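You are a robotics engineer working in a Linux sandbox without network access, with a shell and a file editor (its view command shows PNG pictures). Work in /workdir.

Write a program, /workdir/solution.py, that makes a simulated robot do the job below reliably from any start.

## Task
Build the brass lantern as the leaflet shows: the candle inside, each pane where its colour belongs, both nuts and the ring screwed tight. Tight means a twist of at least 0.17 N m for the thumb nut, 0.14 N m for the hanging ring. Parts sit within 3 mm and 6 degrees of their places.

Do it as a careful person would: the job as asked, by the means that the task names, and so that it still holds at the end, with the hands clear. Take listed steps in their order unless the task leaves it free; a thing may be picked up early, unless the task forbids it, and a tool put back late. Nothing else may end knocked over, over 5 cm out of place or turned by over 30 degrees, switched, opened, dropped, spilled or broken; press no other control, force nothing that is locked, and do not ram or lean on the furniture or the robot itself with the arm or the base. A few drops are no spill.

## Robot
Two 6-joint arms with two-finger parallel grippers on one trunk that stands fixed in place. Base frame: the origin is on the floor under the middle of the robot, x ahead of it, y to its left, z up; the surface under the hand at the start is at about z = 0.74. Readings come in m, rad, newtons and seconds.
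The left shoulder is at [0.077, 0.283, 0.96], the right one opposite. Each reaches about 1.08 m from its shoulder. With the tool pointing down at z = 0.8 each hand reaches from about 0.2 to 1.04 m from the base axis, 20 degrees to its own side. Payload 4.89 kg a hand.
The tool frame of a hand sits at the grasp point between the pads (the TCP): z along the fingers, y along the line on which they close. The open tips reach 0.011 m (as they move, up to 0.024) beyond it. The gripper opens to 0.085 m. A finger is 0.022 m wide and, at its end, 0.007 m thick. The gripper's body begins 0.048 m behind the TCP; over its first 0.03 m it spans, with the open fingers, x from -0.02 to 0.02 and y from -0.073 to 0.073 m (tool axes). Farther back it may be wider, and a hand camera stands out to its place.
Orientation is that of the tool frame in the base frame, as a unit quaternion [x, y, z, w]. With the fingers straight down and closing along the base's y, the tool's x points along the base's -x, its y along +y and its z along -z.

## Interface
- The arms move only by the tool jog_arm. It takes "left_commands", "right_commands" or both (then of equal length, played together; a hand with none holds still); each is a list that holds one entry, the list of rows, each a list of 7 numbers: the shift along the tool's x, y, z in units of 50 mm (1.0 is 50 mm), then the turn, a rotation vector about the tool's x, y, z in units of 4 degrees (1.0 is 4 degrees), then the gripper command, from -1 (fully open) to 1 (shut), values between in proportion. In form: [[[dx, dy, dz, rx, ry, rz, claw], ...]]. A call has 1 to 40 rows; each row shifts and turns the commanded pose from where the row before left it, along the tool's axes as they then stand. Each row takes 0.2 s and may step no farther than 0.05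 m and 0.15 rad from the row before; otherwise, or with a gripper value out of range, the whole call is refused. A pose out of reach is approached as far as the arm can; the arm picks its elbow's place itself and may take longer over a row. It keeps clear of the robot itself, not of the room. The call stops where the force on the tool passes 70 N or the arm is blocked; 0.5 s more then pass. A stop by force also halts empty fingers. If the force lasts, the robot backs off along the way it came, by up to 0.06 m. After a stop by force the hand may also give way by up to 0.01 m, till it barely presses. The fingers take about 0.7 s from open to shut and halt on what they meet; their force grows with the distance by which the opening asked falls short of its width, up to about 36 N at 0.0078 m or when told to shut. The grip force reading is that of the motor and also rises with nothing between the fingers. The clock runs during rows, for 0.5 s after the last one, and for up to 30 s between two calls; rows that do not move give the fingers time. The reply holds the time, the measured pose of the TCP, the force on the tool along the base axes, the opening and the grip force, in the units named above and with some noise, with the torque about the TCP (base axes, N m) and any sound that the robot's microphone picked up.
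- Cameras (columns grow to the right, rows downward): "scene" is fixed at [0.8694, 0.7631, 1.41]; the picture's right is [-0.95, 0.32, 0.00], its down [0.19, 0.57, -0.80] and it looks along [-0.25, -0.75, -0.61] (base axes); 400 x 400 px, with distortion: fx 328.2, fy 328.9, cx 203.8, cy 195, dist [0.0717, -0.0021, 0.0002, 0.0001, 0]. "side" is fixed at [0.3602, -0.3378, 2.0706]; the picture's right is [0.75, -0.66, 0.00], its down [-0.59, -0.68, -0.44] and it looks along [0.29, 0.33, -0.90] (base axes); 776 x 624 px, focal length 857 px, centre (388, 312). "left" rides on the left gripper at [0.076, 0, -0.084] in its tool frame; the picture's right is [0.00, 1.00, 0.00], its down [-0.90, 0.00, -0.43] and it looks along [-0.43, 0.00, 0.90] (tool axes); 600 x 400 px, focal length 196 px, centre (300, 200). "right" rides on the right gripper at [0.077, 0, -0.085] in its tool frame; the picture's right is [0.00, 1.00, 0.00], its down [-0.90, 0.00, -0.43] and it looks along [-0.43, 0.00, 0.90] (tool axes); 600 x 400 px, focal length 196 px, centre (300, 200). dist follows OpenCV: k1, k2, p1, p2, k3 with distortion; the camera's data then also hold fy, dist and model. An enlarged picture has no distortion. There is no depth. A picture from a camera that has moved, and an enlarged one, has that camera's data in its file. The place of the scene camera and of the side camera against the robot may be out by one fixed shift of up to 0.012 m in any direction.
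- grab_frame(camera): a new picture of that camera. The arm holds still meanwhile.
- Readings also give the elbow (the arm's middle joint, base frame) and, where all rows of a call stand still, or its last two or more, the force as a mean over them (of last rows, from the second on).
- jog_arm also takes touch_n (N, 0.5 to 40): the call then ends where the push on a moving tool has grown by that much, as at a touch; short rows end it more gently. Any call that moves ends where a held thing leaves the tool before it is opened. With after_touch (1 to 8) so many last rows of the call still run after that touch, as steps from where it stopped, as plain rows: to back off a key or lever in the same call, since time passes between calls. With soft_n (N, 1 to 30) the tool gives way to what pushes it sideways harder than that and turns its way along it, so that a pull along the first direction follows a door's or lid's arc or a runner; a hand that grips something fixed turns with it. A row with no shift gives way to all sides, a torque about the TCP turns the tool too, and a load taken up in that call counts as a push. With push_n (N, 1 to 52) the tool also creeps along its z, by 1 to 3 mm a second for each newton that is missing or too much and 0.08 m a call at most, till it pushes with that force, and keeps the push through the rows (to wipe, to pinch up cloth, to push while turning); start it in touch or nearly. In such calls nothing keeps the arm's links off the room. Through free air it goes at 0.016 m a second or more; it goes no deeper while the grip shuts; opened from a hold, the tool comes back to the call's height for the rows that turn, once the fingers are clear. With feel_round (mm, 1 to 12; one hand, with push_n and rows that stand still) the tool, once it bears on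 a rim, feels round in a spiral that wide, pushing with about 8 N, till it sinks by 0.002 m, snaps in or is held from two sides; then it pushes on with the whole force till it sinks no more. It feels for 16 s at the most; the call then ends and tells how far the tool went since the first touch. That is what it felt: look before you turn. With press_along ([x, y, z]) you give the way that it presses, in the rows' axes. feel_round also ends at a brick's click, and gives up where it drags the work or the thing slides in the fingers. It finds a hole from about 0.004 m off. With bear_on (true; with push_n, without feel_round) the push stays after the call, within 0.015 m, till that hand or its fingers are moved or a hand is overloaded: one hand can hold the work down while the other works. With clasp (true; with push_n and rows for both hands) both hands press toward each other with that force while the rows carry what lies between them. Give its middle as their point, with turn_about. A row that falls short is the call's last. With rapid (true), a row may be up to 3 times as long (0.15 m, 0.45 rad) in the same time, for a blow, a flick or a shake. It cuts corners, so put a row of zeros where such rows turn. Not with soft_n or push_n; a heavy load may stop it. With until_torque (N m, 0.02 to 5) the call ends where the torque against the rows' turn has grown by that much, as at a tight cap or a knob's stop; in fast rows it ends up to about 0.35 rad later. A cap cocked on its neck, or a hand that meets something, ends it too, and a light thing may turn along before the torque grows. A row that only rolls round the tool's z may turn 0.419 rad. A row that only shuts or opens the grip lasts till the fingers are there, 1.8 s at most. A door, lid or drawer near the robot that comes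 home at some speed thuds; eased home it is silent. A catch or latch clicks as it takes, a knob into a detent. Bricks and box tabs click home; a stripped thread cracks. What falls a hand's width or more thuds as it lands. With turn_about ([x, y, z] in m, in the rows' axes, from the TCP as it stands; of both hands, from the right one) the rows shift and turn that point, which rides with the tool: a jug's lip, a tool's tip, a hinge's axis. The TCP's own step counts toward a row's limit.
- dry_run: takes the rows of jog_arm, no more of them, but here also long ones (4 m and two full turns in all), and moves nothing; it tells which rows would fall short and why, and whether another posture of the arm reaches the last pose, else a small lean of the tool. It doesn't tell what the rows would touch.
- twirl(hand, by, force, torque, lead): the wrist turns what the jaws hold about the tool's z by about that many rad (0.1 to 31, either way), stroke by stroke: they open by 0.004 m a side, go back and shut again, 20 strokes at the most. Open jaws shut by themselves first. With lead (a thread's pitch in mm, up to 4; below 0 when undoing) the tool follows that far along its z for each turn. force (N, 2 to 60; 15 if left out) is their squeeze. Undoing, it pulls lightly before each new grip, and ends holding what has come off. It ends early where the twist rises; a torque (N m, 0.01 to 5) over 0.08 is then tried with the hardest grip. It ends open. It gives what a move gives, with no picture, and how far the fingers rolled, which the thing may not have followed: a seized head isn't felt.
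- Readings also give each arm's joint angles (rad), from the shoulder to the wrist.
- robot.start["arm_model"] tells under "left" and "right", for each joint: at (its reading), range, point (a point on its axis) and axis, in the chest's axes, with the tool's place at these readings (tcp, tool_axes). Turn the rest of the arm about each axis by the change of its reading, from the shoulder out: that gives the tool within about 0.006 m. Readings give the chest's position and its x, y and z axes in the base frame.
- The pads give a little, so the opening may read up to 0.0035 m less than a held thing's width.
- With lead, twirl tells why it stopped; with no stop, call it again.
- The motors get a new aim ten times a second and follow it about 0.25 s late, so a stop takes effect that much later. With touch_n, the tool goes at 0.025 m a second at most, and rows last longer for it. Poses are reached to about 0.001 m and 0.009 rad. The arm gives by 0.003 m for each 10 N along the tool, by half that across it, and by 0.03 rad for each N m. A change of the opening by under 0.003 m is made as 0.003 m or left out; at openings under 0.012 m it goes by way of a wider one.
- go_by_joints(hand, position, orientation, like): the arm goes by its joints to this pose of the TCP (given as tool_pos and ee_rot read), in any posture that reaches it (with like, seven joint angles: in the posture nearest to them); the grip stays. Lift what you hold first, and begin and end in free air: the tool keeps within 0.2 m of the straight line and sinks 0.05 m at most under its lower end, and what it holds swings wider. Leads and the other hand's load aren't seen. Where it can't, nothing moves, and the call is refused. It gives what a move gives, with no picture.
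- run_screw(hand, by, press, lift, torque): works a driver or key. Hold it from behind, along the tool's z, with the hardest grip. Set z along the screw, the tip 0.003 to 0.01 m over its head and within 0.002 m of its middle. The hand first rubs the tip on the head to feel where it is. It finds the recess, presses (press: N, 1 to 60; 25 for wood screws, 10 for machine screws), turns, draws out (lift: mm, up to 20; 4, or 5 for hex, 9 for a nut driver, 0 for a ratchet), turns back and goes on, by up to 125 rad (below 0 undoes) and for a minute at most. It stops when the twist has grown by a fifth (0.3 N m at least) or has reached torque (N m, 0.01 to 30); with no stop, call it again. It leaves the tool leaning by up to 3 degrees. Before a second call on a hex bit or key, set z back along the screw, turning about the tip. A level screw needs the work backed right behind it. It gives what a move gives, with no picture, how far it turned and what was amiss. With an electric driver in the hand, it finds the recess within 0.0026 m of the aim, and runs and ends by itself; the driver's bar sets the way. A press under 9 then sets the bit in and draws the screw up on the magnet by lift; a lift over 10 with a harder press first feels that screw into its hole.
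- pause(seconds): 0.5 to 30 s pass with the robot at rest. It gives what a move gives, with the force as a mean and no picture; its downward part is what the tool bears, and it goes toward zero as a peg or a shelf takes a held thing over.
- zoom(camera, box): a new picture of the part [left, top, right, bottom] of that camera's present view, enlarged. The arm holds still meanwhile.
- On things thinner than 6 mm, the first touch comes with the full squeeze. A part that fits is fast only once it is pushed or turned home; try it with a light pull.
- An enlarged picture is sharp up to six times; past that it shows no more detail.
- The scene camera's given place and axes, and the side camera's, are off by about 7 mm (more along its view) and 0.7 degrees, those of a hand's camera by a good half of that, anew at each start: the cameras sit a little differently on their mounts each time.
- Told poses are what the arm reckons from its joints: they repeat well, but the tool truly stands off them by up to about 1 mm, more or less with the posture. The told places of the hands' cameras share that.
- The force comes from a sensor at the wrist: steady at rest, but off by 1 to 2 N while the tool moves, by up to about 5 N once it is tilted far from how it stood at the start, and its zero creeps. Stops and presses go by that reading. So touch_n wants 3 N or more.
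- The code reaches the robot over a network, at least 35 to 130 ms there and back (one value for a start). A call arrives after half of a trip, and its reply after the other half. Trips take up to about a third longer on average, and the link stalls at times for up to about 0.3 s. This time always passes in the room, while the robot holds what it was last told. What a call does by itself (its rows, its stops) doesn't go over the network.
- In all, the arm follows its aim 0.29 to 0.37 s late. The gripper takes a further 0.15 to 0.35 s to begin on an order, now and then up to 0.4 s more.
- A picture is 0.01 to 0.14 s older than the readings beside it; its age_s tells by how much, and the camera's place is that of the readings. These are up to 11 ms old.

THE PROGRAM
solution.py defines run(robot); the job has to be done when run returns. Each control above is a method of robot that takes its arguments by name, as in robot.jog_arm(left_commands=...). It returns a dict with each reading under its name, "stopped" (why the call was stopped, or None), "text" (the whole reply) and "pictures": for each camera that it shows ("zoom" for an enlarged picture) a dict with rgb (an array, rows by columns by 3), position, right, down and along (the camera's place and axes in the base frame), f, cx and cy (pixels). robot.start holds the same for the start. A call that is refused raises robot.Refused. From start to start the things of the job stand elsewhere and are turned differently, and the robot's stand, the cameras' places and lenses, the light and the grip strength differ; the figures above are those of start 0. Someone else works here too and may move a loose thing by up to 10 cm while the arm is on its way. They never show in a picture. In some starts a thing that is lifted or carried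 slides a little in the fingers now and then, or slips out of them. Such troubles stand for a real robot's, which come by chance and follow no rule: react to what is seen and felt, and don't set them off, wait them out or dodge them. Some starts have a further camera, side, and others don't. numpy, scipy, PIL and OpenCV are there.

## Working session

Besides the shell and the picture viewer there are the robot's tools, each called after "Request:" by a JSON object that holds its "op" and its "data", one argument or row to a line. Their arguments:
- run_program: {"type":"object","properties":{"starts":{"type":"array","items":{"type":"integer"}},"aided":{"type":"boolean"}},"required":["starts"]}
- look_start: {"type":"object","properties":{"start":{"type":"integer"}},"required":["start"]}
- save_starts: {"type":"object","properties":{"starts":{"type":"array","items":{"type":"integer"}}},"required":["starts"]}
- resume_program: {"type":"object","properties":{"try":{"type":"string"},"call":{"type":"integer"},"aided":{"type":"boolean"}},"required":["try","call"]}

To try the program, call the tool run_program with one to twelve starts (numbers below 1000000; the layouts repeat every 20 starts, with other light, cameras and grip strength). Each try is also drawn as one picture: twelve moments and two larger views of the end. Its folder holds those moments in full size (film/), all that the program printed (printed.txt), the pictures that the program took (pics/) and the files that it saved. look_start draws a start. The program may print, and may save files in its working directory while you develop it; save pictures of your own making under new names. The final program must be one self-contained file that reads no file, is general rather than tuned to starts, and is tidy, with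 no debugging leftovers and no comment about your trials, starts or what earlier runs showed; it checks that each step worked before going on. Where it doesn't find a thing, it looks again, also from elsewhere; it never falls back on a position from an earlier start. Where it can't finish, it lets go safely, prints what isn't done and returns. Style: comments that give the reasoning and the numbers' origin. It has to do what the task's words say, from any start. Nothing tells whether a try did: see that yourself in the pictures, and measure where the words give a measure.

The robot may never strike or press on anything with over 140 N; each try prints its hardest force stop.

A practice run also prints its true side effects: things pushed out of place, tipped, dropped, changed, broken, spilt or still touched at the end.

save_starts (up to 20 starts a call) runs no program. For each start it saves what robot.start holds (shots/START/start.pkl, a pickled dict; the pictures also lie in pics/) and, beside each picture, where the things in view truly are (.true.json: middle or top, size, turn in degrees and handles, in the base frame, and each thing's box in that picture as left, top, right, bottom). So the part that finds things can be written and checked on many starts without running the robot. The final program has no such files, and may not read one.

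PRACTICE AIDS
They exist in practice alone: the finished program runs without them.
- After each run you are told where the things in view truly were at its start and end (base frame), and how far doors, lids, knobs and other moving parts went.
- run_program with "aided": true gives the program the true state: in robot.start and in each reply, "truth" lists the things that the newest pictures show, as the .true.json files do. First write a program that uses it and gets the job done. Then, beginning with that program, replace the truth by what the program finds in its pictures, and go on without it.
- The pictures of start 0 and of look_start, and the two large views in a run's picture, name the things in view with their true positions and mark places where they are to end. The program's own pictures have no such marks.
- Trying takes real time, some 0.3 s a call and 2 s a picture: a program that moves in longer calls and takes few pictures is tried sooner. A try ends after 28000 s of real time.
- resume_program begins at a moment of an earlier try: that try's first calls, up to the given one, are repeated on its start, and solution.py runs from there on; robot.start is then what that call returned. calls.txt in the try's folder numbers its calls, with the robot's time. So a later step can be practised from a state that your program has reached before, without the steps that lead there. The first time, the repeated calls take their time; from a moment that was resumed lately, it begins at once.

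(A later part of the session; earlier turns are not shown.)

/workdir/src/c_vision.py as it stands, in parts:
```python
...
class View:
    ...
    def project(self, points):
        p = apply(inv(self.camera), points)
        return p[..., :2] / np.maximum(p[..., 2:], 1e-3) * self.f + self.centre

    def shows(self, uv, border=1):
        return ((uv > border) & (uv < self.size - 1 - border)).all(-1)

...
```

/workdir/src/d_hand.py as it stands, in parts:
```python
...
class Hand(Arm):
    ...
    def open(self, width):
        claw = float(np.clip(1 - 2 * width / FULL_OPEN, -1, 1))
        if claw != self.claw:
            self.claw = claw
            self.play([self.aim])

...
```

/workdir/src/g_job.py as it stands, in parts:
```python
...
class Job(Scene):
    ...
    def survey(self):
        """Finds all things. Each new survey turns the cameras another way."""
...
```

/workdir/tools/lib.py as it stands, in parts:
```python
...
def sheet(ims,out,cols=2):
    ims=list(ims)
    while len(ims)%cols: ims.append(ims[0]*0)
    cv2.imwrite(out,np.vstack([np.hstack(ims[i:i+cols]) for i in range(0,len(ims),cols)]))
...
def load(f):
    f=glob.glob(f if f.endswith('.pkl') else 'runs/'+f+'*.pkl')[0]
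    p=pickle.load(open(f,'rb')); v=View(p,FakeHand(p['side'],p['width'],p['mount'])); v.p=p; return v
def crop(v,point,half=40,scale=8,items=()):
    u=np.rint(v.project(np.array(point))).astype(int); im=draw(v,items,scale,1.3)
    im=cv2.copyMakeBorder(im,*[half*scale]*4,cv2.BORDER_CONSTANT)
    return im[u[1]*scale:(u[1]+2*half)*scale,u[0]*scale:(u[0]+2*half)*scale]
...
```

Request:
{"op": "run_program", "data": {
  "starts": [108,112,118,103]
}}

```text
start 108: the program ran to its end; ended at 1004 s after 464 calls; force stops 0; side effects: none; picture: runs/015_start108/film.png
truly, at the start (base frame, m): lantern frame middle [0.747, 0.015, 0.814], turned 23.0 degrees; green pane middle [0.92, 0.345, 0.802], turned -111.0 degrees; red pane middle [0.894, 0.275, 0.802], turned -111.0 degrees; blue pane middle [0.867, 0.204, 0.802], turned -111.0 degrees; red pane middle [0.914, -0.071, 0.802], turned -83.0 degrees; blue pane middle [0.923, -0.145, 0.802], turned -83.0 degrees; green pane middle [0.933, -0.22, 0.802], turned -83.0 degrees; pillar candle middle [0.79, 0.15, 0.776], turned 98.0 degrees; lantern roof middle [0.738, -0.245, 0.781], turned -68.0 degrees; thumb nut middle [0.682, 0.222, 0.755], turned -119.0 degrees; thumb nut middle [0.616, 0.23, 0.755], turned 145.0 degrees; hanging ring middle [0.894, 0.005, 0.748], turned -1.0 degrees; pane rack middle [0.894, 0.275, 0.753], turned -111.0 degrees
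truly, at the end (base frame, m): lantern frame middle [0.747, 0.015, 0.814], turned 23.0 degrees; green pane middle [0.728, 0.062, 0.818], turned -157.0 degrees; red pane middle [0.778, 0.055, 0.818], turned 143.0 degrees; blue pane middle [0.697, 0.022, 0.818], turned 83.0 degrees; red pane middle [0.717, -0.025, 0.818], turned -38.0 degrees; blue pane middle [0.796, 0.008, 0.818], turned -97.0 degrees; green pane middle [0.767, -0.031, 0.818], turned 22.0 degrees; pillar candle middle [0.747, 0.015, 0.8], turned 46.0 degrees; lantern roof middle [0.747, 0.015, 0.915], turned 22.0 degrees; thumb nut middle [0.674, -0.015, 0.892], turned -129.0 degrees; thumb nut middle [0.821, 0.046, 0.892], turned 130.0 degrees; hanging ring middle [0.747, 0.015, 0.972], turned 144.0 degrees
The lantern is built.

start 112: the program ran to its end; ended at 483 s after 251 calls; force stops 0; side effects: none; picture: runs/015_start112/film.png
truly, at the start (base frame, m): lantern frame middle [0.691, 0.047, 0.814], turned -88.0 degrees; green pane middle [0.793, 0.399, 0.802], turned -99.0 degrees; red pane middle [0.782, 0.325, 0.802], turned -99.0 degrees; blue pane middle [0.77, 0.251, 0.802], turned -99.0 degrees; red pane middle [0.693, -0.187, 0.802], turned -79.0 degrees; blue pane middle [0.707, -0.261, 0.802], turned -79.0 degrees; green pane middle [0.721, -0.335, 0.802], turned -79.0 degrees; pillar candle middle [0.568, 0.022, 0.776], turned 98.0 degrees; lantern roof middle [0.565, -0.214, 0.781], turned 94.0 degrees; thumb nut middle [0.68, 0.331, 0.755], turned -100.0 degrees; thumb nut middle [0.572, 0.144, 0.755], turned 101.0 degrees; hanging ring middle [0.738, -0.096, 0.748], turned 114.0 degrees; pane rack middle [0.707, -0.261, 0.753], turned -79.0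 degrees; pane rack middle [0.782, 0.325, 0.753], turned -99.0 degrees; leaflet middle [0.984, -0.019, 0.873], turned -89.0 degrees
truly, at the end (base frame, m): lantern frame middle [0.691, 0.047, 0.814], turned -88.0 degrees; green pane middle [0.806, 0.397, 0.812], turned -99.0 degrees; red pane middle [0.665, 0.09, 0.818], turned -148.0 degrees; blue pane middle [0.77, 0.251, 0.802], turned -99.0 degrees; red pane middle [0.718, 0.005, 0.818], turned 32.0 degrees; blue pane middle [0.707, -0.261, 0.802], turned -79.0 degrees; green pane middle [0.641, 0.045, 0.818], turned 92.0 degrees; pillar candle middle [0.691, 0.048, 0.8], turned 26.0 degrees; lantern roof middle [0.565, -0.214, 0.781], turned 94.0 degrees; thumb nut middle [0.68, 0.331, 0.755], turned -100.0 degrees; thumb nut middle [0.572, 0.144, 0.755], turned 101.0 degrees; hanging ring middle [0.738, -0.096, 0.748], turned 114.0 degrees
Stopped, because no green pane was found. Not done: put in the green pane; put in the blue pane; put in the blue pane; put in the roof; put in the nut; put in the nut; put in the ring.

start 118: the program ran to its end; ended at 903 s after 469 calls; force stops 0; side effects: none; picture: runs/015_start118/film.png
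truly, at the start (base frame, m): lantern frame middle [0.798, 0.045, 0.814], turned 178.0 degrees; green pane middle [0.829, 0.338, 0.802], turned -80.0 degrees; red pane middle [0.842, 0.265, 0.802], turned -80.0 degrees; blue pane middle [0.855, 0.191, 0.802], turned -80.0 degrees; red pane middle [0.824, -0.15, 0.802], turned -88.0 degrees; blue pane middle [0.828, -0.225, 0.802], turned -88.0 degrees; green pane middle [0.831, -0.3, 0.802], turned -88.0 degrees; pillar candle middle [0.722, 0.275, 0.776], turned -7.0 degrees; lantern roof middle [0.635, -0.216, 0.781], turned 41.0 degrees; thumb nut middle [0.695, 0.221, 0.755], turned 54.0 degrees; thumb nut middle [0.583, 0.432, 0.755], turned -8.0 degrees; hanging ring middle [0.642, -0.016, 0.748], turned 125.0 degrees; pane rack middle [0.842, 0.265, 0.753], turned -80.0 degrees; pane rack middle [0.828, -0.225, 0.753], turned -88.0 degrees
truly, at the end (base frame, m): lantern frame middle [0.798, 0.045, 0.814], turned 178.0 degrees; green pane middle [0.801, 0.095, 0.818], turned -2.0 degrees; red pane middle [0.843, 0.068, 0.818], turned -62.0 degrees; blue pane middle [0.756, 0.071, 0.818], turned 58.0 degrees; red pane middle [0.754, 0.022, 0.818], turned 118.0 degrees; blue pane middle [0.84, 0.018, 0.818], turned -122.0 degrees; green pane middle [0.796, -0.006, 0.818], turned -2.0 degrees; pillar candle middle [0.799, 0.045, 0.8], turned -10.0 degrees; lantern roof middle [0.798, 0.044, 0.915], turned -2.0 degrees; thumb nut middle [0.718, 0.048, 0.892], turned 16.0 degrees; thumb nut middle [0.878, 0.042, 0.898], turned -99.0 degrees; hanging ring middle [0.642, -0.016, 0.748], turned 125.0 degrees
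Stopped, because row 1 steps farther than a row can; nothing moved. Not done: screw the nut tight; put in the ring.

start 103: the program ran to its end; ended at 982 s after 469 calls; force stops 0; side effects: none; picture: runs/015_start103/film.png
truly, at the start (base frame, m): lantern frame middle [0.805, 0.003, 0.814], turned -91.0 degrees; green pane middle [0.759, 0.38, 0.802], turned -102.0 degrees; red pane middle [0.743, 0.307, 0.802], turned -102.0 degrees; blue pane middle [0.727, 0.233, 0.802], turned -102.0 degrees; red pane middle [0.818, -0.195, 0.802], turned -68.0 degrees; blue pane middle [0.846, -0.265, 0.802], turned -68.0 degrees; green pane middle [0.874, -0.335, 0.802], turned -68.0 degrees; pillar candle middle [0.615, 0.066, 0.776], turned -38.0 degrees; lantern roof middle [0.664, -0.298, 0.781], turned -119.0 degrees; thumb nut middle [0.85, 0.148, 0.755], turned -96.0 degrees; thumb nut middle [0.617, 0.151, 0.755], turned 112.0 degrees; hanging ring middle [0.626, -0.05, 0.748], turned 13.0 degrees; pane rack middle [0.743, 0.307, 0.753], turned -102.0 degrees; pane rack middle [0.846, -0.265, 0.753], turned -68.0 degrees
truly, at the end (base frame, m): lantern frame middle [0.805, 0.003, 0.814], turned -91.0 degrees; green pane middle [0.755, 0.004, 0.818], turned 89.0 degrees; red pane middle [0.78, 0.047, 0.818], turned -151.0 degrees; blue pane middle [0.83, 0.046, 0.818], turned 149.0 degrees; red pane middle [0.829, -0.04, 0.818], turned 29.0 degrees; blue pane middle [0.779, -0.04, 0.818], turned -31.0 degrees; green pane middle [0.855, 0.003, 0.818], turned 89.0 degrees; pillar candle middle [0.805, 0.003, 0.8], turned -53.0 degrees; lantern roof middle [0.805, 0.003, 0.915], turned -91.0 degrees; thumb nut middle [0.806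, 0.083, 0.892], turned 152.0 degrees; thumb nut middle [0.803, -0.077, 0.892], turned 138.0 degrees; hanging ring middle [0.805, 0.003, 0.972], turned 17.0 degrees
The lantern is built.
```

```bash
cd /workdir; L=runs/015_start112/log.txt; n=$(grep -n TROUBLE $L | head -1 | cut -d: -f1); sed -n "$((n-12)),$((n+6))p" $L | cut -c1-220; grep "TROUBLE\|FOUND\|^PANE\|^SPOT" $L | cut -c1-260 | head -60
```

```text
    [106] jog_arm r 8  t=216.8 p=[ 717.3    5.2 1059.9] F=[ 1.  -0.6  0.5] T=[ 0.09  0.13 -0.01] w=16.0 q7=-0.15
SIDE 036_side_frame frame q 0.91  moved [-0.69  0.94 -0.02] [0.01 0.02 0.23]
SEEN 037_seen_pane pane q 0.9  moved [-0.21  0.   -0.28] [-0. -0. -0.]
PLAN green pane 1 1.7 left
    [109] jog_arm l 1  t=219.8 p=[ 627.7  164.2 1122.6] F=[-0.3  0.4  0. ] T=[-0.06 -0.01 -0.06] w=22.4 q7=-0.953
    [110] jog_arm r 15  t=223.4 p=[ 449.2 -519.8 1060.5] F=[ 0.4  0.2 -0.1] T=[-0.04  0.05 -0.01] w=16.0 q7=-0.595
    [111] jog_arm l 29  t=229.9 p=[793.3 399.7 911. ] F=[ 0.1 -0.4  0. ] T=[0.04 0.01 0.01] w=22.4 q7=1.271
LOCATE 038_locate_pane green pane q 0.9  moved [-0.85 -0.1   0.  ] [ 0.   -0.   -0.23]
    [113] jog_arm l 15 {'touch_n': 4} t=233.7 p=[793.6 398.7 856.1] F=[0.1 0.6 0.6] T=[-0.08  0.04  0.02] w=22.4 q7=1.272
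    [114] jog_arm l 1  t=235.2 p=[793.6 398.7 856.1] F=[0.1 0.8 0.6] T=[-0.12  0.03  0.02] w=4.1 q7=1.264
    [115] jog_arm l 4  t=236.7 p=[793.1 398.6 881. ] F=[-0.2  0.6 -0.8] T=[-0.08 -0.02  0.  ] w=4.1 q7=1.264
    [116] jog_arm l 8  t=238.3 p=[ 793.   398.7 1034. ] F=[-0.3  0.2 -0.2] T=[-0.03 -0.03  0.01] w=0.0 q7=1.264 STOP stopped in row 6 (left hand): the held thing left the tool; the commanded pose is now the measured one
TROUBLE the green pane slipped out of the left hand
    [117] jog_arm l 1  t=239.9 p=[ 793.   398.7 1033.9] F=[-0.2  0.3 -0.7] T=[-0.05 -0.02  0.  ] w=12.0 q7=1.264
    [118] jog_arm l 5  t=241.6 p=[ 793.1  398.4 1059.9] F=[-0.2  0.5  0.2] T=[-0.05  0.    0.01] w=12.0 q7=1.264
    [119] jog_arm r 3  t=242.9 p=[ 449.1 -519.7 1060.4] F=[-0.4 -0.1 -0.2] T=[ 0.01 -0.06 -0.02] w=16.0 q7=-0.595
    [120] jog_arm l 13  t=246.2 p=[ 450.5  519.2 1059.5] F=[-0.6 -0.1 -0.2] T=[ 0.01 -0.07 -0.01] w=12.0 q7=-0.592
    [121] jog_arm l 1  t=247.8 p=[ 450.5  519.2 1059.4] F=[-0.7  0.  -0.2] T=[ 0.01 -0.09  0.  ] w=85.3 q7=-0.592
    [122] jog_arm l 8  t=250.1 p=[ 600.3  499.7 1060.1] F=[-0.5  0.4 -0.1] T=[-0.06 -0.06  0.  ] w=85.3 q7=0.304
SPOT 0.57 [0.69 0.05] [('frame', 1, 0.79)]
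SPOT 0.61 [ 0.56 -0.22] [('roof', 1, 0.93)]
SPOT 0.64 [ 0.71 -0.26] [('rack', 1, 0.87)]
SPOT 0.62 [0.78 0.32] [('rack', 1, 0.84)]
PANE 0.67 green
PANE 0.79 blue
PANE 0.77 red
PANE 0.75 blue
PANE 0.75 red
PANE 0.65 green
SPOT 0.91 [0.57 0.14] [('nut', 1, 0.83), ('nut', 0, 0.38), ('ring', 1, 0.21), ('ring', 0, 0.09)]
SPOT 0.9 [0.68 0.33] [('nut', 1, 0.89), ('nut', 0, 0.48), ('ring', 1, 0.29), ('ring', 0, 0.12)]
SPOT 0.85 [0.57 0.02] [('candle', 1, 0.88), ('candle', 0, 0.28), ('ring', 1, 0.22), ('ring', 0, 0.17)]
SPOT 0.75 [ 0.74 -0.1 ] [('ring', 1, 0.18), ('ring', 0, 0.61)]
FOUND frame [690.45  46.67]; roof [ 565.12 -214.39]; rack [ 708.29 -261.09]; rack [782.33 325.21]; green pane [ 722.04 -334.81]; blue pane [ 708.29 -261.09]; red pane [ 694.55 -187.36]; blue pane [771.5 251. ]; red pane [782.33 325.21]; green pane [793.17 399.
TROUBLE the green pane slipped out of the left hand
SPOT 0.56 [ 0.56 -0.21] [('roof', 1, 0.87)]
SPOT 0.74 [ 0.71 -0.26] [('rack', 1, 0.89)]
SPOT 0.69 [0.78 0.32] [('rack', 1, 0.82)]
PANE 0.78 green
PANE 0.79 blue
PANE 0.1 green
PANE 0.82 blue
PANE 0.15 red
PANE 0.37 green
SPOT 0.91 [0.57 0.14] [('nut', 1, 0.8), ('nut', 0, 0.31), ('ring', 1, 0.15), ('ring', 0, 0.05)]
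SPOT 0.91 [0.68 0.33] [('nut', 1, 0.75), ('nut', 0, 0.54), ('ring', 1, 0.33), ('ring', 0, 0.1)]
SPOT 0.77 [ 0.74 -0.1 ] [('ring', 1, 0.25), ('ring', 0, 0.73)]
SPOT 0.68 [ 0.76 -0.31] []
SPOT 0.6 [1.11 0.4 ] [('pane', 0, 0.08)]
SPOT 0.58 [1.06 0.61] [('pane', 0, 0.28)]
SPOT 0.57 [ 1.13 -0.32] []
SPOT 0.56 [1.14 0.33] []
FOUND frame [691.41  46.84]; candle [691.41  46.84]; red pane [665.03  89.61]; red pane [717.79   4.07]; roof [ 564.45 -213.99]; rack [ 707.9  -260.94]; rack [782.26 324.61]; green pane [ 721.55 -334.69]; blue pane [ 707.9  -260.94]; blue pane [771.16 250.44];
TROUBLE no green pane was found
SPOT 0.63 [ 0.56 -0.22] [('roof', 1, 0.86)]
SPOT 0.66 [ 0.71 -0.26] [('rack', 1, 0.9)]
SPOT 0.61 [0.78 0.32] [('rack', 1, 0.81)]
PANE 0.01 red
PANE 0.74 blue
PANE 0.25 red
PANE 0.7 blue
PANE 0.12 red
PANE 0.27 green
SPOT 0.92 [0.68 0.33] [('nut', 1, 0.83), ('nut', 0, 0.43), ('ring', 1, 0.27), ('ring', 0, 0.09)]
SPOT 0.92 [0.57 0.14] [('nut', 1, 0.86), ('nut', 0, 0.37), ('ring', 1, 0.28), ('ring', 0, 0.09)]
SPOT 0.75 [ 0.74 -0.1 ] [('ring', 1, 0.24), ('ring', 0, 0.53)]
SPOT 0.56 [ 1.   -0.26] []
SPOT 0.54 [ 1.06 -0.47] []
SPOT 0.53 [ 0.75 -0.26] []
SPOT 0.5 [1.1  0.59] [('pane', 0, 0.18)]
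SPOT 0.49 [0.81 0.28] []
FOUND frame [691.62  47.31]; candle [691.62  47.31]; red pane [665.29  90.11]; red pane [717.94   4.51]; green pane [641.39  45.91]; roof [ 565.19 -213.9 ]; rack [ 707.62 -260.74]; rack [781.89 324.83]; blue pane [ 707.62 -260.74]; blue pane [770.95 250.63]; n
TROUBLE no green pane was found
SPOT 0.6 [ 0.56 -0.21] [('roof', 1, 0.88)]
SPOT 0.69 [ 0.71 -0.26] [('rack', 1, 0.91)]
SPOT 0.64 [0.78 0.32] [('rack', 1, 0.81)]
PANE 0.12 red
PANE 0.78 blue
PANE 0.22 red
```

```bash
cd /workdir; L=runs/015_start118/log.txt; n=$(grep -n TROUBLE $L | head -1 | cut -d: -f1); sed -n "$((n-22)),$((n+8))p" $L | cut -c1-220; grep "TROUBLE\|TWIST" runs/015_start1{18,08,03}/log.txt | cut -c6-200
```

```text
    [318] jog_arm l 4  t=642.0 p=[875.   42.9 929.5] F=[ 0.1  0.5 -1. ] T=[-0.11  0.01 -0.01] w=24.8 q7=-0.286
OWN 097_own_frame frame q 0.92  moved [-0.1  -0.28 -0.  ] [ 0.   -0.   -0.09]
SIDE 098_side_frame frame q 0.88  moved [ 0.29 -1.35 -0.05] [-0.03  0.02 -0.05]
HELD 099_held_nut nut q 0.67 [0.6, 0.78] moved [-0.23 -0.06  0.38] [ 0.03 -0.13  0.  ]
MISS [-0.43 -0.2   0.05] [ 0.05 -0.02  0.1 ]
    [322] jog_arm l 1  t=644.3 p=[875.1  41.8 928.3] F=[ 0.1  0.3 -0.8] T=[-0.06  0.    0.  ] w=24.8 q7=-0.286
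    [323] jog_arm l 8 {'touch_n': 5} t=646.2 p=[876.1  42.7 920.1] F=[0.8 0.6 0.3] T=[-0.11  0.02  0.  ] w=24.8 q7=-0.288 STOP stopped in row 6 (left hand): the force on the tool changed by as much as was asked; the comm
TOUCH 6.3
    [324] jog_arm l 1  t=647.4 p=[874.9  42.3 920.2] F=[ 0.6  0.  -0.4] T=[-0.03  0.06 -0.02] w=36.0 q7=-0.286
    [325] jog_arm l 7  t=649.5 p=[ 861.3   48.7 1060.3] F=[ 0.1  0.2 -0.7] T=[-0.06 -0.02 -0.02] w=36.0 q7=-0.29
SIDE 101_side_frame frame q 0.89  moved [ 0.31 -1.38 -0.03] [-0.03  0.02 -0.04]
SEEN 102_seen_nut nut q 0.8  moved [0.23 0.16 0.2 ] [-0.  0. -0.]
    [328] jog_arm r 17  t=654.8 p=[ 450.  -520.4 1060.3] F=[ 0.2 -0.3  0. ] T=[0.05 0.04 0.01] w=85.3 q7=-0.593
    [329] jog_arm l 7  t=656.9 p=[873.2  42.9 970.6] F=[ 0.6  0.5 -0.1] T=[-0.1   0.08 -0.03] w=36.0 q7=-0.161
LOCATE 103_locate_frame frame q 0.97  moved [ 0.14 -0.19  0.  ] [-0.   -0.    0.02]
    [331] jog_arm l 15  t=661.1 p=[864.2  42.5 970.4] F=[0.3 0.2 0.3] T=[-0.03  0.05  0.04] w=36.0 q7=1.356
    [332] jog_arm l 14 {'touch_n': 4} t=664.5 p=[875.   37.6 919.7] F=[0.1 0.3 0.6] T=[-0.05  0.04  0.04] w=36.0 q7=1.358
    [333] jog_arm l 1  t=665.8 p=[875.4  37.3 919.9] F=[ 2.1 -0.6  1. ] T=[-0.04  0.06  0.03] w=24.8 q7=1.356
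    [334] jog_arm l 1  t=666.6 p=[875.2  37.5 919.8] F=[1.1 0.4 1.9] T=[0.   0.07 0.06] w=24.8 q7=1.285
TWIST 0.02 59.69
    [335] jog_arm l 1  t=667.5 p=[874.8  37.8 919.8] F=[3.8 0.7 3.3] T=[-0.02  0.08  0.05] w=24.8 q7=1.21
TWIST 0.01 59.19
TROUBLE row 1 steps farther than a row can; nothing moved
    [336] jog_arm l 1  t=669.3 p=[874.8  37.7 919.8] F=[ 0.5 -0.1  0.5] T=[-0.01  0.09  0.04] w=36.7 q7=1.21
    [337] jog_arm l 15  t=671.1 p=[881.6  29.3 965. ] F=[ 0.9 -0.1  0.4] T=[0.01 0.14 0.03] w=36.7 q7=1.215
       >> left hand out of reach, approached as far as the arm can: row 6 (row 6: joint 3 at its end (1 is at the shoulder); short by 0.014 m and 0.0 rad)
    [338] jog_arm r 3  t=672.4 p=[ 450.1 -520.4 1060.3] F=[ 0.3 -0.1  0.1] T=[0.01 0.04 0.02] w=85.3 q7=-0.593
    [339] jog_arm l 18  t=676.7 p=[ 448.7  518.8 1059.2] F=[ 0.7  0.3 -0.4] T=[-0.04  0.07 -0.01] w=36.7 q7=-0.59
    [340] jog_arm l 1  t=678.4 p=[ 448.9  518.7 1059.2] F=[ 0.4 -0.1 -0.7] T=[ 0.01  0.03 -0.01] w=84.7 q7=-0.59
    [341] jog_arm l 8  t=680.7 p=[ 599.   499.2 1059.2] F=[-0.1  0.  -0.9] T=[-0.03 -0.03 -0.03] w=84.7 q7=0.307
    [343] jog_arm l 8  t=683.0 p=[ 819.5  500.2 1059.2] F=[ 0.1  0.4 -1.1] T=[-0.08  0.   -0.01] w=84.7 q7=0.419
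015_start118/log.txt:TWIST 0.02 59.69
015_start118/log.txt:TWIST 0.0 59.19
015_start118/log.txt:TWIST 0.16 21.0
015_start118/log.txt:TWIST 0.2 20.5
015_start118/log.txt:TWIST 0.31 20.0
015_start118/log.txt:TWIST 0.21 19.5
015_start118/log.txt:TWIST 0.21 19.0
015_start118/log.txt:TWIST 0.2 18.5
015_start118/log.txt:TWIST 0.22 18.0
015_start118/log.txt:TWIST 0.29 17.5
015_start118/log.txt:TWIST 0.02 59.69
015_start118/log.txt:TWIST 0.01 59.19
015_start118/log.txt:TROUBLE row 1 steps farther than a row can; nothing moved
015_start118/log.txt:TWIST 0.05 59.69
015_start118/log.txt:TWIST 0.01 59.19
015_start118/log.txt:TWIST 0.03 58.69
015_start118/log.txt:TROUBLE row 1 steps farther than a row can; nothing moved
015_start118/log.txt:TWIST 0.01 59.69
015_start118/log.txt:TWIST 0.01 59.19
015_start118/log.txt:TROUBLE row 1 steps farther than a row can; nothing moved
015_start118/log.txt:TWIST 0.03 59.69
015_start118/log.txt:TWIST 0.03 59.19
015_start118/log.txt:TROUBLE row 1 steps farther than a row can; nothing moved
015_start118/log.txt:TWIST 0.0 59.69
015_start118/log.txt:TWIST 0.01 59.19
015_start118/log.txt:TROUBLE row 1 steps farther than a row can; nothing moved
015_start108/log.txt:TWIST 0.02 59.69
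015_start108/log.txt:TWIST 0.02 59.19
015_start108/log.txt:TWIST 0.1 21.02
015_start108/log.txt:TWIST 0.16 20.52
015_start108/log.txt:TWIST 0.18 20.02
015_start108/log.txt:TWIST 0.25 19.52
015_start108/log.txt:TWIST 0.26 19.02
015_start108/log.txt:TWIST 0.3 18.52
015_start108/log.txt:TWIST 0.03 59.69
015_start108/log.txt:TWIST 0.02 59.19
015_start108/log.txt:TWIST 0.11 21.0
015_start108/log.txt:TWIST 0.22 20.5
015_start108/log.txt:TWIST 0.23 20.0
015_start108/log.txt:TWIST 0.29 19.5
015_start108/log.txt:TWIST 0.01 50.27
015_start108/log.txt:TWIST 0.03 49.77
015_start108/log.txt:TWIST 0.19 30.78
015_start108/log.txt:TWIST 0.22 30.28
015_start108/log.txt:TWIST 0.24 29.78
015_start103/log.txt:TWIST 0.02 59.69
015_start103/log.txt:TWIST 0.03 59.19
015_start103/log.txt:TWIST 0.14 20.96
015_start103/log.txt:TWIST 0.21 20.46
015_start103/log.txt:TWIST 0.2 19.96
015_start103/log.txt:TWIST 0.28 19.46
015_start103/log.txt:TWIST 0.29 18.96
015_start103/log.txt:TWIST 0.23 18.46
015_start103/log.txt:TWIST 0.02 59.69
015_start103/log.txt:TWIST 0.02 59.19
015_start103/log.txt:TWIST 0.12 21.06
015_start103/log.txt:TWIST 0.16 20.56
015_start103/log.txt:TWIST 0.22 20.06
015_start103/log.txt:TWIST 0.25 19.56
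015_start103/log.txt:TWIST 0.29 19.06
015_start103/log.txt:TWIST 0.04 50.27
015_start103/log.txt:TWIST 0.05 49.77
015_start103/log.txt:TWIST 0.04 49.27
015_start103/log.txt:TWIST 0.21 30.15
015_start103/log.txt:TWIST 0.25 29.65
015_start103/log.txt:TWIST 0.26 29.15
```

```bash
cd /workdir; ls runs/015_start112 | grep jpg | sed -n '38,80p' | tr '\n' ' '; python3 - <<'EOF'
exec(open('/workdir/tools/lib.py').read())
import glob
ims=[]
for f in sorted(glob.glob('runs/015_start112/*survey.pkl'))[8:]:
    v=load(f)
    if v.p['side']=='left' and v.shows(v.project(np.array([.8,.397,.8]))): 
        im=crop(v,(.8,.397,.8),60,3); cv2.putText(im,f[-14:-11],(4,14),0,.5,(0,255,255),1); ims.append(im)
sheet(ims[:12],'v/a.png',4)
EOF
```

```text
038_locate_pane.jpg 039_survey.jpg 040_survey.jpg 041_survey.jpg 042_survey.jpg 043_survey.jpg 044_survey.jpg 045_survey.jpg 046_survey.jpg 047_locate_pane.jpg 048_own_frame.jpg 049_side_frame.jpg 050_held_pane.jpg 051_held_pane.jpg 052_own_frame.jpg 053_side_frame.jpg 054_held_pane.jpg 055_held_pane.jpg 056_side_frame.jpg 057_seen_pane.jpg 058_survey.jpg 059_survey.jpg 060_survey.jpg 061_survey.jpg 062_survey.jpg 063_survey.jpg 064_survey.jpg 065_survey.jpg 066_survey.jpg 067_survey.jpg 068_survey.jpg 069_survey.jpg 070_survey.jpg 071_survey.jpg 072_survey.jpg 073_survey.jpg 074_survey.jpg 075_survey.jpg 076_survey.jpg 077_survey.jpg 078_survey.jpg 079_survey.jpg 080_survey.jpg 
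```

View /workdir/v/a.png

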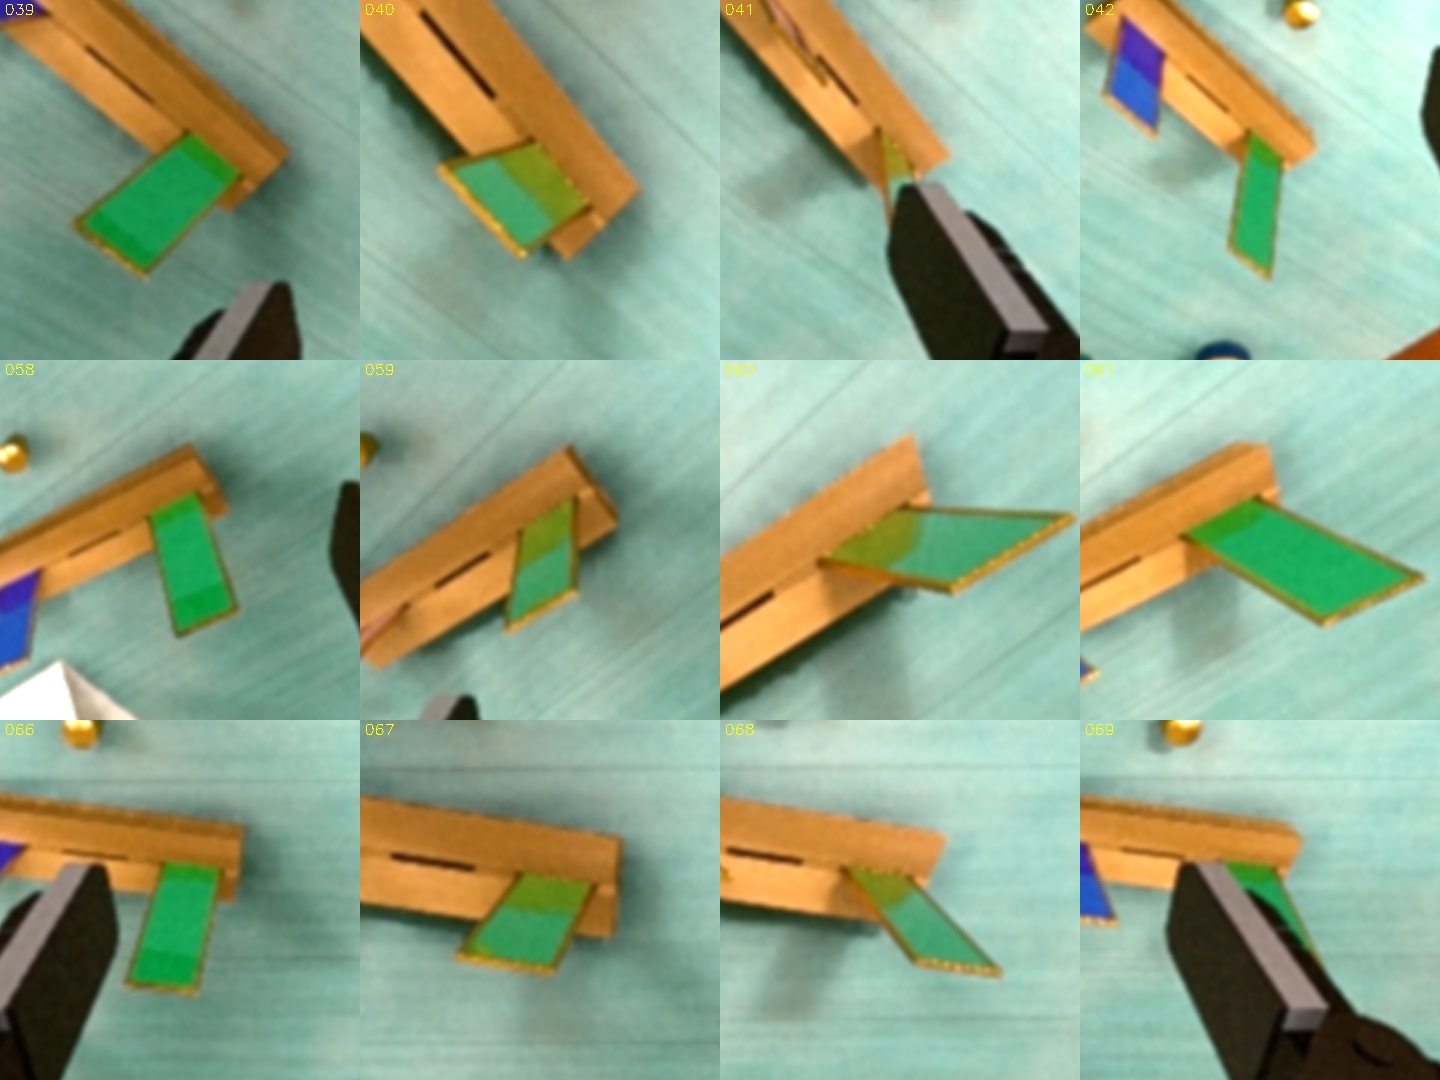

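```bash
cd /workdir; grep -n "left the tool" -B4 -A2 runs/00[6-9]*/printed.txt | cut -c1-230 | head -70; echo; sed -n 470,490p runs/013_start28/log.txt | cut -c1-200; grep HELD runs/013_start28/log.txt | tail -22 | cut -c1-120; grep -h ">>" runs/015*/log.txt runs/014*/log.txt | sort | uniq -c | sort -rn | head
```

```text
runs/007_start12/printed.txt-45-    [36] jog_arm l 9 {'touch_n': 4} t=78.2 p=[782.3 324.8 855.6] F=[-0.4 -0.6  0.4] T=[ 0.09 -0.03  0.01] w=28.0 ff=0.0 q7=1.349
runs/007_start12/printed.txt-46-touch None
runs/007_start12/printed.txt-47-before shut [-0.52  0.1  -0.02] [ 0.24  0.27 -0.07]
runs/007_start12/printed.txt-48-    [38] jog_arm l 1  t=79.9 p=[782.3 324.8 855.6] F=[-0.2 -0.5  0. ] T=[ 0.06 -0.04  0.01] w=4.1 ff=33.7 q7=1.349
runs/007_start12/printed.txt:49:    [39] jog_arm l 4  t=81.5 p=[782.4 324.7 885.3] F=[ 0.2 -0.8 -0.1] T=[ 0.12  0.04 -0.02] w=0.0 ff=28.5 q7=1.349 STOP stopped in row 4 (left hand): the held thing left the tool; the commanded pose
runs/007_start12/printed.txt-50-Traceback (most recent call last):
runs/007_start12/printed.txt-51-  File "<frozen runpy>", line 203, in _run_module_as_main
--
runs/007_start12/printed.txt-59-    hand.go(shifted(hand.aim,0.03*UP),step=0.01,rest=0); hand.go(hand.way_up(hand.aim)[-1])
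runs/007_start12/printed.txt-60-    ~~~~~~~^^^^^^^^^^^^^^^^^^^^^^^^^^^^^^^^^^^^^^^^^^^^
runs/007_start12/printed.txt-61-  File "solution.py", line 536, in go
runs/007_start12/printed.txt-62-    raise Trouble(f"the {self.side} hand was stopped: {stopped}")
runs/007_start12/printed.txt:63:<run_path>.Trouble: the left hand was stopped: stopped in row 4 (left hand): the held thing left the tool; the commanded pose is now the measured one
--
runs/008_start13/printed.txt-87-    [67] jog_arm r 9 {'touch_n': 4} t=131.9 p=[ 707.1 -147.9  855.3] F=[-0.8  0.6  0.3] T=[-0.1 -0.1  0. ] w=28.3 ff=0.3 q7=-1.408
runs/008_start13/printed.txt-88-touch None
runs/008_start13/printed.txt-89-    [69] jog_arm r 1  t=133.6 p=[ 707.  -147.9  855.3] F=[-0.6  0.6  0.2] T=[-0.07 -0.07  0.  ] w=4.0 ff=28.8 q7=-1.408
runs/008_start13/printed.txt-90-    [70] jog_arm r 4  t=135.2 p=[ 707.3 -147.9  885.2] F=[-0.4 -0.2 -0.3] T=[ 0.04 -0.02  0.  ] w=0.0 ff=10.3 q7=-1.408
runs/008_start13/printed.txt:91:    [71] jog_arm r 6  t=136.0 p=[ 707.2 -147.9  902.6] F=[-0.1  0.  -0.4] T=[-0.01  0.    0.  ] w=0.0 ff=24.5 q7=-1.408 STOP stopped in row 1 (right hand): the held thing left the tool; the commande
runs/008_start13/printed.txt-92-SLIP
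runs/008_start13/printed.txt-93-    [72] jog_arm r 1  t=137.5 p=[ 707.  -147.8  902.9] F=[ 0.   0.2 -0.1] T=[-0.03  0.02 -0.01] w=28.1 ff=0.2 q7=-1.408

MISS [-0.13 -0.14 -0.2 ] [0.03 0.41 0.11]
    [366] jog_arm l 1  t=717.2 p=[ 697.2   19.8 1000.3] F=[-0.6  1.5  1.1] T=[-0.25 -0.05 -0.01] w=3.9 q7=-1.312
    [367] jog_arm l 5 {'touch_n': 5} t=718.8 p=[697.2  20.  990.4] F=[-0.8  1.7  1.2] T=[-0.28 -0.12  0.02] w=3.9 q7=-1.312
    [368] jog_arm l 20 {'touch_n': 8} t=723.5 p=[697.6  20.7 894.9] F=[-0.5  1.4  1.1] T=[-0.26 -0.05  0.  ] w=3.9 q7=-1.312
    [369] jog_arm l 7 {'touch_n': 5} t=725.3 p=[697.6  20.5 888.3] F=[-0.9  1.8  1.5] T=[-0.28 -0.04  0.01] w=3.9 q7=-1.312 STOP stopped in row 6 (left hand): the force on the tool changed by as much 
TOUCH 2.3
    [370] jog_arm l 4 {'touch_n': 10} t=726.9 p=[697.6  20.4 888.3] F=[-0.9  1.8  2. ] T=[-0.28 -0.06  0.01] w=3.9 q7=-1.312 STOP stopped in row 4 (left hand): the force on the tool changed by as much
PUSHED 2.3
    [371] jog_arm l 14  t=730.3 p=[ 697.1   20.9 1001.2] F=[-0.8  1.7  0.2] T=[-0.3  -0.12  0.  ] w=3.9 q7=-1.312
TROUBLE the blue pane does not go in
    [372] jog_arm l 7  t=732.3 p=[ 697.1   20.8 1059.7] F=[-0.4  1.3  0.6] T=[-0.24 -0.05 -0.02] w=3.9 q7=-1.312
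    [373] jog_arm r 3  t=733.6 p=[ 567.4 -104.7 1122.4] F=[ 0.3 -0.2  0.1] T=[-0.05  0.06  0.08] w=85.1 q7=-0.494
    [374] jog_arm l 15  t=737.2 p=[ 449.2  520.6 1058.7] F=[-0.3  1.4  0.4] T=[-0.26 -0.05 -0.03] w=3.9 q7=-0.595
    [375] jog_arm r 13  t=740.5 p=[ 449.8 -520.3 1059.2] F=[-0.4 -0.1  0.9] T=[ 0.03 -0.05  0.02] w=85.1 q7=-0.588
    [376] jog_arm l 18  t=743.3 p=[ 821.9  240.9 1060.7] F=[-1.1  1.4  1. ] T=[-0.24 -0.14 -0.01] w=0.0 q7=1.119 STOP stopped in row 10 (left hand): the held thing left the tool; the commanded pose is
       >> heard: thud
HELD 071_held_pane pane q 0.79 [0.83, 0.72] moved [ 0.67 -0.11  0.07] [-0.07 -0.34 -0.03]
HELD 079_held_pane pane q 0.75 [0.76, 0.74] moved [ 0.14  0.5  -5.96] [ 0.32 -0.23 -0.14]
HELD 083_held_pane pane q 0.75 [0.79, 0.7] moved [-0.59  0.11 -0.77] [ 0.05  0.44 -0.05]
HELD 087_held_pane pane q 0.81 [0.85, 0.75] moved [ 0.22 -0.26  0.36] [-0.15 -0.23  0.12]
HELD 091_held_pane pane q 0.8 [0.82, 0.76] moved [ 0.57 -0.12 -0.17] [-0.1  -0.2  -0.06]
HELD 095_held_pane pane q 0.78 [0.83, 0.7] moved [-0.39 -0.08  0.13] [-0.01  0.12  0.  ]
HELD 099_held_pane pane q 0.8 [0.85, 0.72] moved [ 0.2   0.02 -0.18] [-0.05 -0.    0.23]
HELD 103_held_pane pane q 0.78 [0.82, 0.72] moved [-0.36 -0.28  0.15] [-0.12  0.11 -0.3 ]
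HELD 107_held_pane pane q 0.77 [0.8, 0.72] moved [ 0.28 -0.02 -0.14] [-0.04 -0.08  0.22]
HELD 115_held_pane pane q 0.79 [0.82, 0.74] moved [-0.18  0.13 -2.4 ] [ 0.13 -0.08 -0.15]
HELD 119_held_pane pane q 0.77 [0.82, 0.71] moved [-0.06  0.11 -0.27] [0.02 0.09 0.19]
HELD 123_held_pane pane q 0.79 [0.83, 0.73] moved [ 0.24 -0.1   0.01] [-0.07 -0.14 -0.02]
HELD 127_held_pane pane q 0.78 [0.82, 0.72] moved [ 0.07 -0.13  0.12] [-0.07 -0.04  0.  ]
HELD 135_held_pane pane q 0.8 [0.82, 0.76] moved [-0.56  0.2  -0.18] [ 0.1   0.3  -0.01]
HELD 139_held_pane pane q 0.79 [0.83, 0.73] moved [-0.15  0.01  0.04] [0.   0.34 0.02]
HELD 143_held_pane pane q 0.8 [0.84, 0.75] moved [ 0.37 -0.1  -2.44] [-0.03 -0.38  0.02]
HELD 147_held_pane pane q 0.79 [0.84, 0.73] moved [-0.29  0.02 -0.12] [-0.02  0.28  0.05]
HELD 155_held_pane pane q 0.75 [0.76, 0.73] moved [ 0.4   0.02 -2.18] [ 0.05 -0.47 -0.1 ]
HELD 159_held_pane pane q 0.79 [0.82, 0.73] moved [-0.05  0.01  0.17] [-0.04  0.36  0.11]
HELD 163_held_pane pane q 0.81 [0.84, 0.75] moved [ 0.09 -0.12 -0.05] [ 0.02 -0.44 -0.04]
HELD 167_held_pane pane q 0.79 [0.79, 0.78] moved [-0.09 -0.42 -0.35] [-0.3   0.16 -0.22]
HELD 171_held_pane pane q 0.8 [0.84, 0.74] moved [-0.26  0.02 -0.22] [0.09 0.29 0.19]
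      1        >> left hand out of reach, approached as far as the arm can: row 9 (row 9: joint 3 at its end (1 is at the shoulder); short by 0.013 m and 0.0 rad)
      1        >> left hand out of reach, approached as far as the arm can: row 8 (row 8: joint 3 at its end (1 is at the shoulder); short by 0.01 m and 0.0 rad)
      1        >> left hand out of reach, approached as far as the arm can: row 8 (row 8: joint 3 at its end (1 is at the shoulder); short by 0.009 m and 0.0 rad)
      1        >> left hand out of reach, approached as far as the arm can: row 8 (row 8: joint 3 at its end (1 is at the shoulder); short by 0.008 m and 0.0 rad)
      1        >> left hand out of reach, approached as far as the arm can: row 6 (row 6: joint 3 at its end (1 is at the shoulder); short by 0.014 m and 0.0 rad)
```

```bash
cd /workdir; grep -h "HELD\|TOUCH\|PUSHED" runs/015_start{108,103,118}/log.txt | cut -c1-120; ls runs/013_start28/film
```

```text
HELD 012_held_candle candle q 0.93 [0.95, 0.9] moved [0.44 0.12 0.85] [ 0.1  -0.37 -0.  ]
TOUCH 1.1
HELD 019_held_pane pane q 0.77 [0.74, 0.79] moved [3.2  0.   0.33] [ 0.   -0.13  0.  ]
HELD 023_held_pane pane q 0.82 [0.76, 0.88] moved [0.05 0.   0.14] [ 0.   -0.02  0.  ]
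TOUCH 0.6
HELD 030_held_pane pane q 0.83 [0.78, 0.88] moved [0.22 0.   1.18] [ 0.   -0.03 -0.  ]
TOUCH 0.7
HELD 037_held_pane pane q 0.84 [0.73, 0.92] moved [-0.72  0.    0.87] [0.   0.05 0.  ]
HELD 041_held_pane pane q 0.88 [0.8, 0.93] moved [-0.15  0.    0.19] [0.   0.06 0.  ]
TOUCH 0.7
HELD 048_held_pane pane q 0.86 [0.75, 0.94] moved [0.44 0.   1.01] [ 0.  -0.1 -0. ]
TOUCH 0.6
HELD 055_held_pane pane q 0.82 [0.83, 0.8] moved [0.29 0.   1.56] [ 0.   -0.43 -0.  ]
TOUCH 1.0
HELD 062_held_pane pane q 0.78 [0.7, 0.86] moved [-0.21  0.    0.46] [0.   0.17 0.  ]
TOUCH -0.2
HELD 069_held_roof roof q 0.85 [0.91, 0.82] moved [ 1.59  0.72 -0.14] [ 0.15 -0.24 -0.02]
HELD 072_held_roof roof q 0.85 [0.9, 0.82] moved [ 0.03 -0.01  0.03] [-0.02  0.08  0.11]
TOUCH -0.0
HELD 079_held_nut nut q 0.67 [0.62, 0.74] moved [-0.25 -0.   -0.43] [-0.   -0.14  0.  ]
HELD 083_held_nut nut q 0.65 [0.62, 0.69] moved [-0.19  0.    0.26] [ 0.   -0.05 -0.  ]
TOUCH 5.5
HELD 094_held_nut nut q 0.55 [0.63, 0.45] moved [ 0.79  0.   -1.08] [0.   0.03 0.  ]
HELD 098_held_nut nut q 0.55 [0.65, 0.41] moved [ 0.03  0.   -0.09] [0.   0.04 0.  ]
TOUCH 8.5
PUSHED 4.8
HELD 113_held_ring ring q 0.72 [0.46, 0.81] moved [0.79 0.   1.1 ] [ 0.   -0.35  0.  ]
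TOUCH 3.7
HELD 012_held_candle candle q 0.89 [0.86, 0.91] moved [ 0.04 -0.01  1.08] [ 0.01  0.05 -0.  ]
TOUCH 0.8
HELD 019_held_pane pane q 0.81 [0.76, 0.85] moved [0.61 0.   0.68] [0.   0.04 0.  ]
TOUCH 0.2
HELD 026_held_pane pane q 0.85 [0.71, 0.96] moved [ 1.22 -0.    1.19] [-0.   -0.13 -0.  ]
HELD 030_held_pane pane q 0.85 [0.74, 0.94] moved [ 0.02 -0.   -0.38] [ 0.   -0.04 -0.  ]
TOUCH 0.3
HELD 037_held_pane pane q 0.79 [0.75, 0.84] moved [ 0.33 -0.    0.92] [-0.  -0.1  0. ]
HELD 041_held_pane pane q 0.82 [0.8, 0.84] moved [-0.08 -0.    0.4 ] [-0.    0.25  0.  ]
TOUCH 0.8
HELD 048_held_pane pane q 0.84 [0.83, 0.85] moved [-0.64 -0.    0.36] [-0.    0.28 -0.  ]
HELD 052_held_pane pane q 0.86 [0.87, 0.84] moved [ 0.11 -0.    0.21] [-0.   -0.02 -0.  ]
TOUCH 0.5
HELD 059_held_pane pane q 0.79 [0.71, 0.86] moved [-0.14 -0.    1.13] [-0.    0.03 -0.  ]
TOUCH 0.7
HELD 066_held_pane pane q 0.84 [0.69, 0.95] moved [ 3.41 -0.    0.54] [-0.    0.11  0.  ]
HELD 070_held_pane pane q 0.84 [0.69, 0.95] moved [ 0.04 -0.   -0.14] [-0.    0.02  0.  ]
TOUCH 0.6
HELD 077_held_roof roof q 0.83 [0.9, 0.75] moved [ 0.48 -0.   -0.65] [ 0.01 -0.17 -0.1 ]
TOUCH 0.1
HELD 084_held_nut nut q 0.63 [0.54, 0.81] moved [0.19 0.05 0.72] [ 0.06 -0.23  0.  ]
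HELD 088_held_nut nut q 0.63 [0.54, 0.79] moved [-0.12 -0.03  0.2 ] [-0.01  0.06  0.  ]
TOUCH 6.1
HELD 099_held_nut nut q 0.7 [0.6, 0.88] moved [-0.16 -0.09 -0.04] [ 0.29 -0.5  -0.  ]
HELD 103_held_nut nut q 0.65 [0.57, 0.8] moved [ 0.06  0.03 -0.39] [-0.22  0.39 -0.  ]
HELD 107_held_nut nut q 0.71 [0.65, 0.8] moved [ 0.17  0.1  -0.18] [ 0.1  -0.18  0.  ]
TOUCH 5.5
HELD 121_held_ring ring q 0.74 [0.74, 0.74] moved [0.7  0.   0.13] [ 0.    0.23 -0.  ]
TOUCH 3.4
HELD 012_held_candle candle q 0.87 [0.81, 0.95] moved [-0.63  0.    1.9 ] [ 0.    0.02 -0.  ]
TOUCH 1.7
HELD 019_held_pane pane q 0.73 [0.66, 0.78] moved [-0.39  0.    1.01] [ 0.    0.16 -0.  ]
TOUCH 1.0
HELD 026_held_pane pane q 0.85 [0.73, 0.93] moved [ 0.84 -0.    0.61] [-0.   -0.38 -0.  ]
TOUCH 0.7
HELD 033_held_pane pane q 0.83 [0.76, 0.88] moved [ 1.04 -0.    0.74] [-0.   -0.17 -0.  ]
HELD 037_held_pane pane q 0.81 [0.74, 0.86] moved [ 0.13 -0.    0.27] [-0.    0.05 -0.  ]
TOUCH 1.2
HELD 044_held_pane pane q 0.87 [0.79, 0.93] moved [0.75 0.   0.93] [ 0.    0.04 -0.  ]
TOUCH 0.8
HELD 051_held_pane pane q 0.84 [0.69, 0.95] moved [-0.66 -0.    1.54] [-0.    0.06  0.  ]
HELD 055_held_pane pane q 0.82 [0.66, 0.93] moved [-0.06 -0.   -0.16] [-0.   -0.05  0.  ]
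TOUCH 0.9
HELD 062_held_pane pane q 0.85 [0.74, 0.92] moved [-1.11  0.   -0.49] [ 0.    0.02 -0.  ]
HELD 066_held_pane pane q 0.85 [0.77, 0.91] moved [0.13 0.   0.42] [ 0.   -0.01 -0.  ]
TOUCH 0.4
HELD 073_held_roof roof q 0.83 [0.91, 0.76] moved [ 0.14  0.46 -0.16] [0.19 0.25 0.02]
TOUCH 0.2
HELD 080_held_nut nut q 0.58 [0.61, 0.53] moved [ 0.57  0.   -0.04] [ 0.    0.24 -0.  ]
HELD 084_held_nut nut q 0.55 [0.56, 0.54] moved [ 0.15  0.   -0.07] [ 0.  -0.2  0. ]
TOUCH 5.7
HELD 095_held_nut nut q 0.72 [0.66, 0.83] moved [ 0.54  0.15 -0.03] [-0.08  0.28  0.  ]
HELD 099_held_nut nut q 0.67 [0.6, 0.78] moved [-0.23 -0.06  0.38] [ 0.03 -0.13  0.  ]
TOUCH 6.3
00_0s.png
01_26s.png
02_57s.png
03_112s.png
04_145s.png
05_188s.png
06_237s.png
07_297s.png
08_367s.png
09_506s.png
10_627s.png
11_743s.png
```

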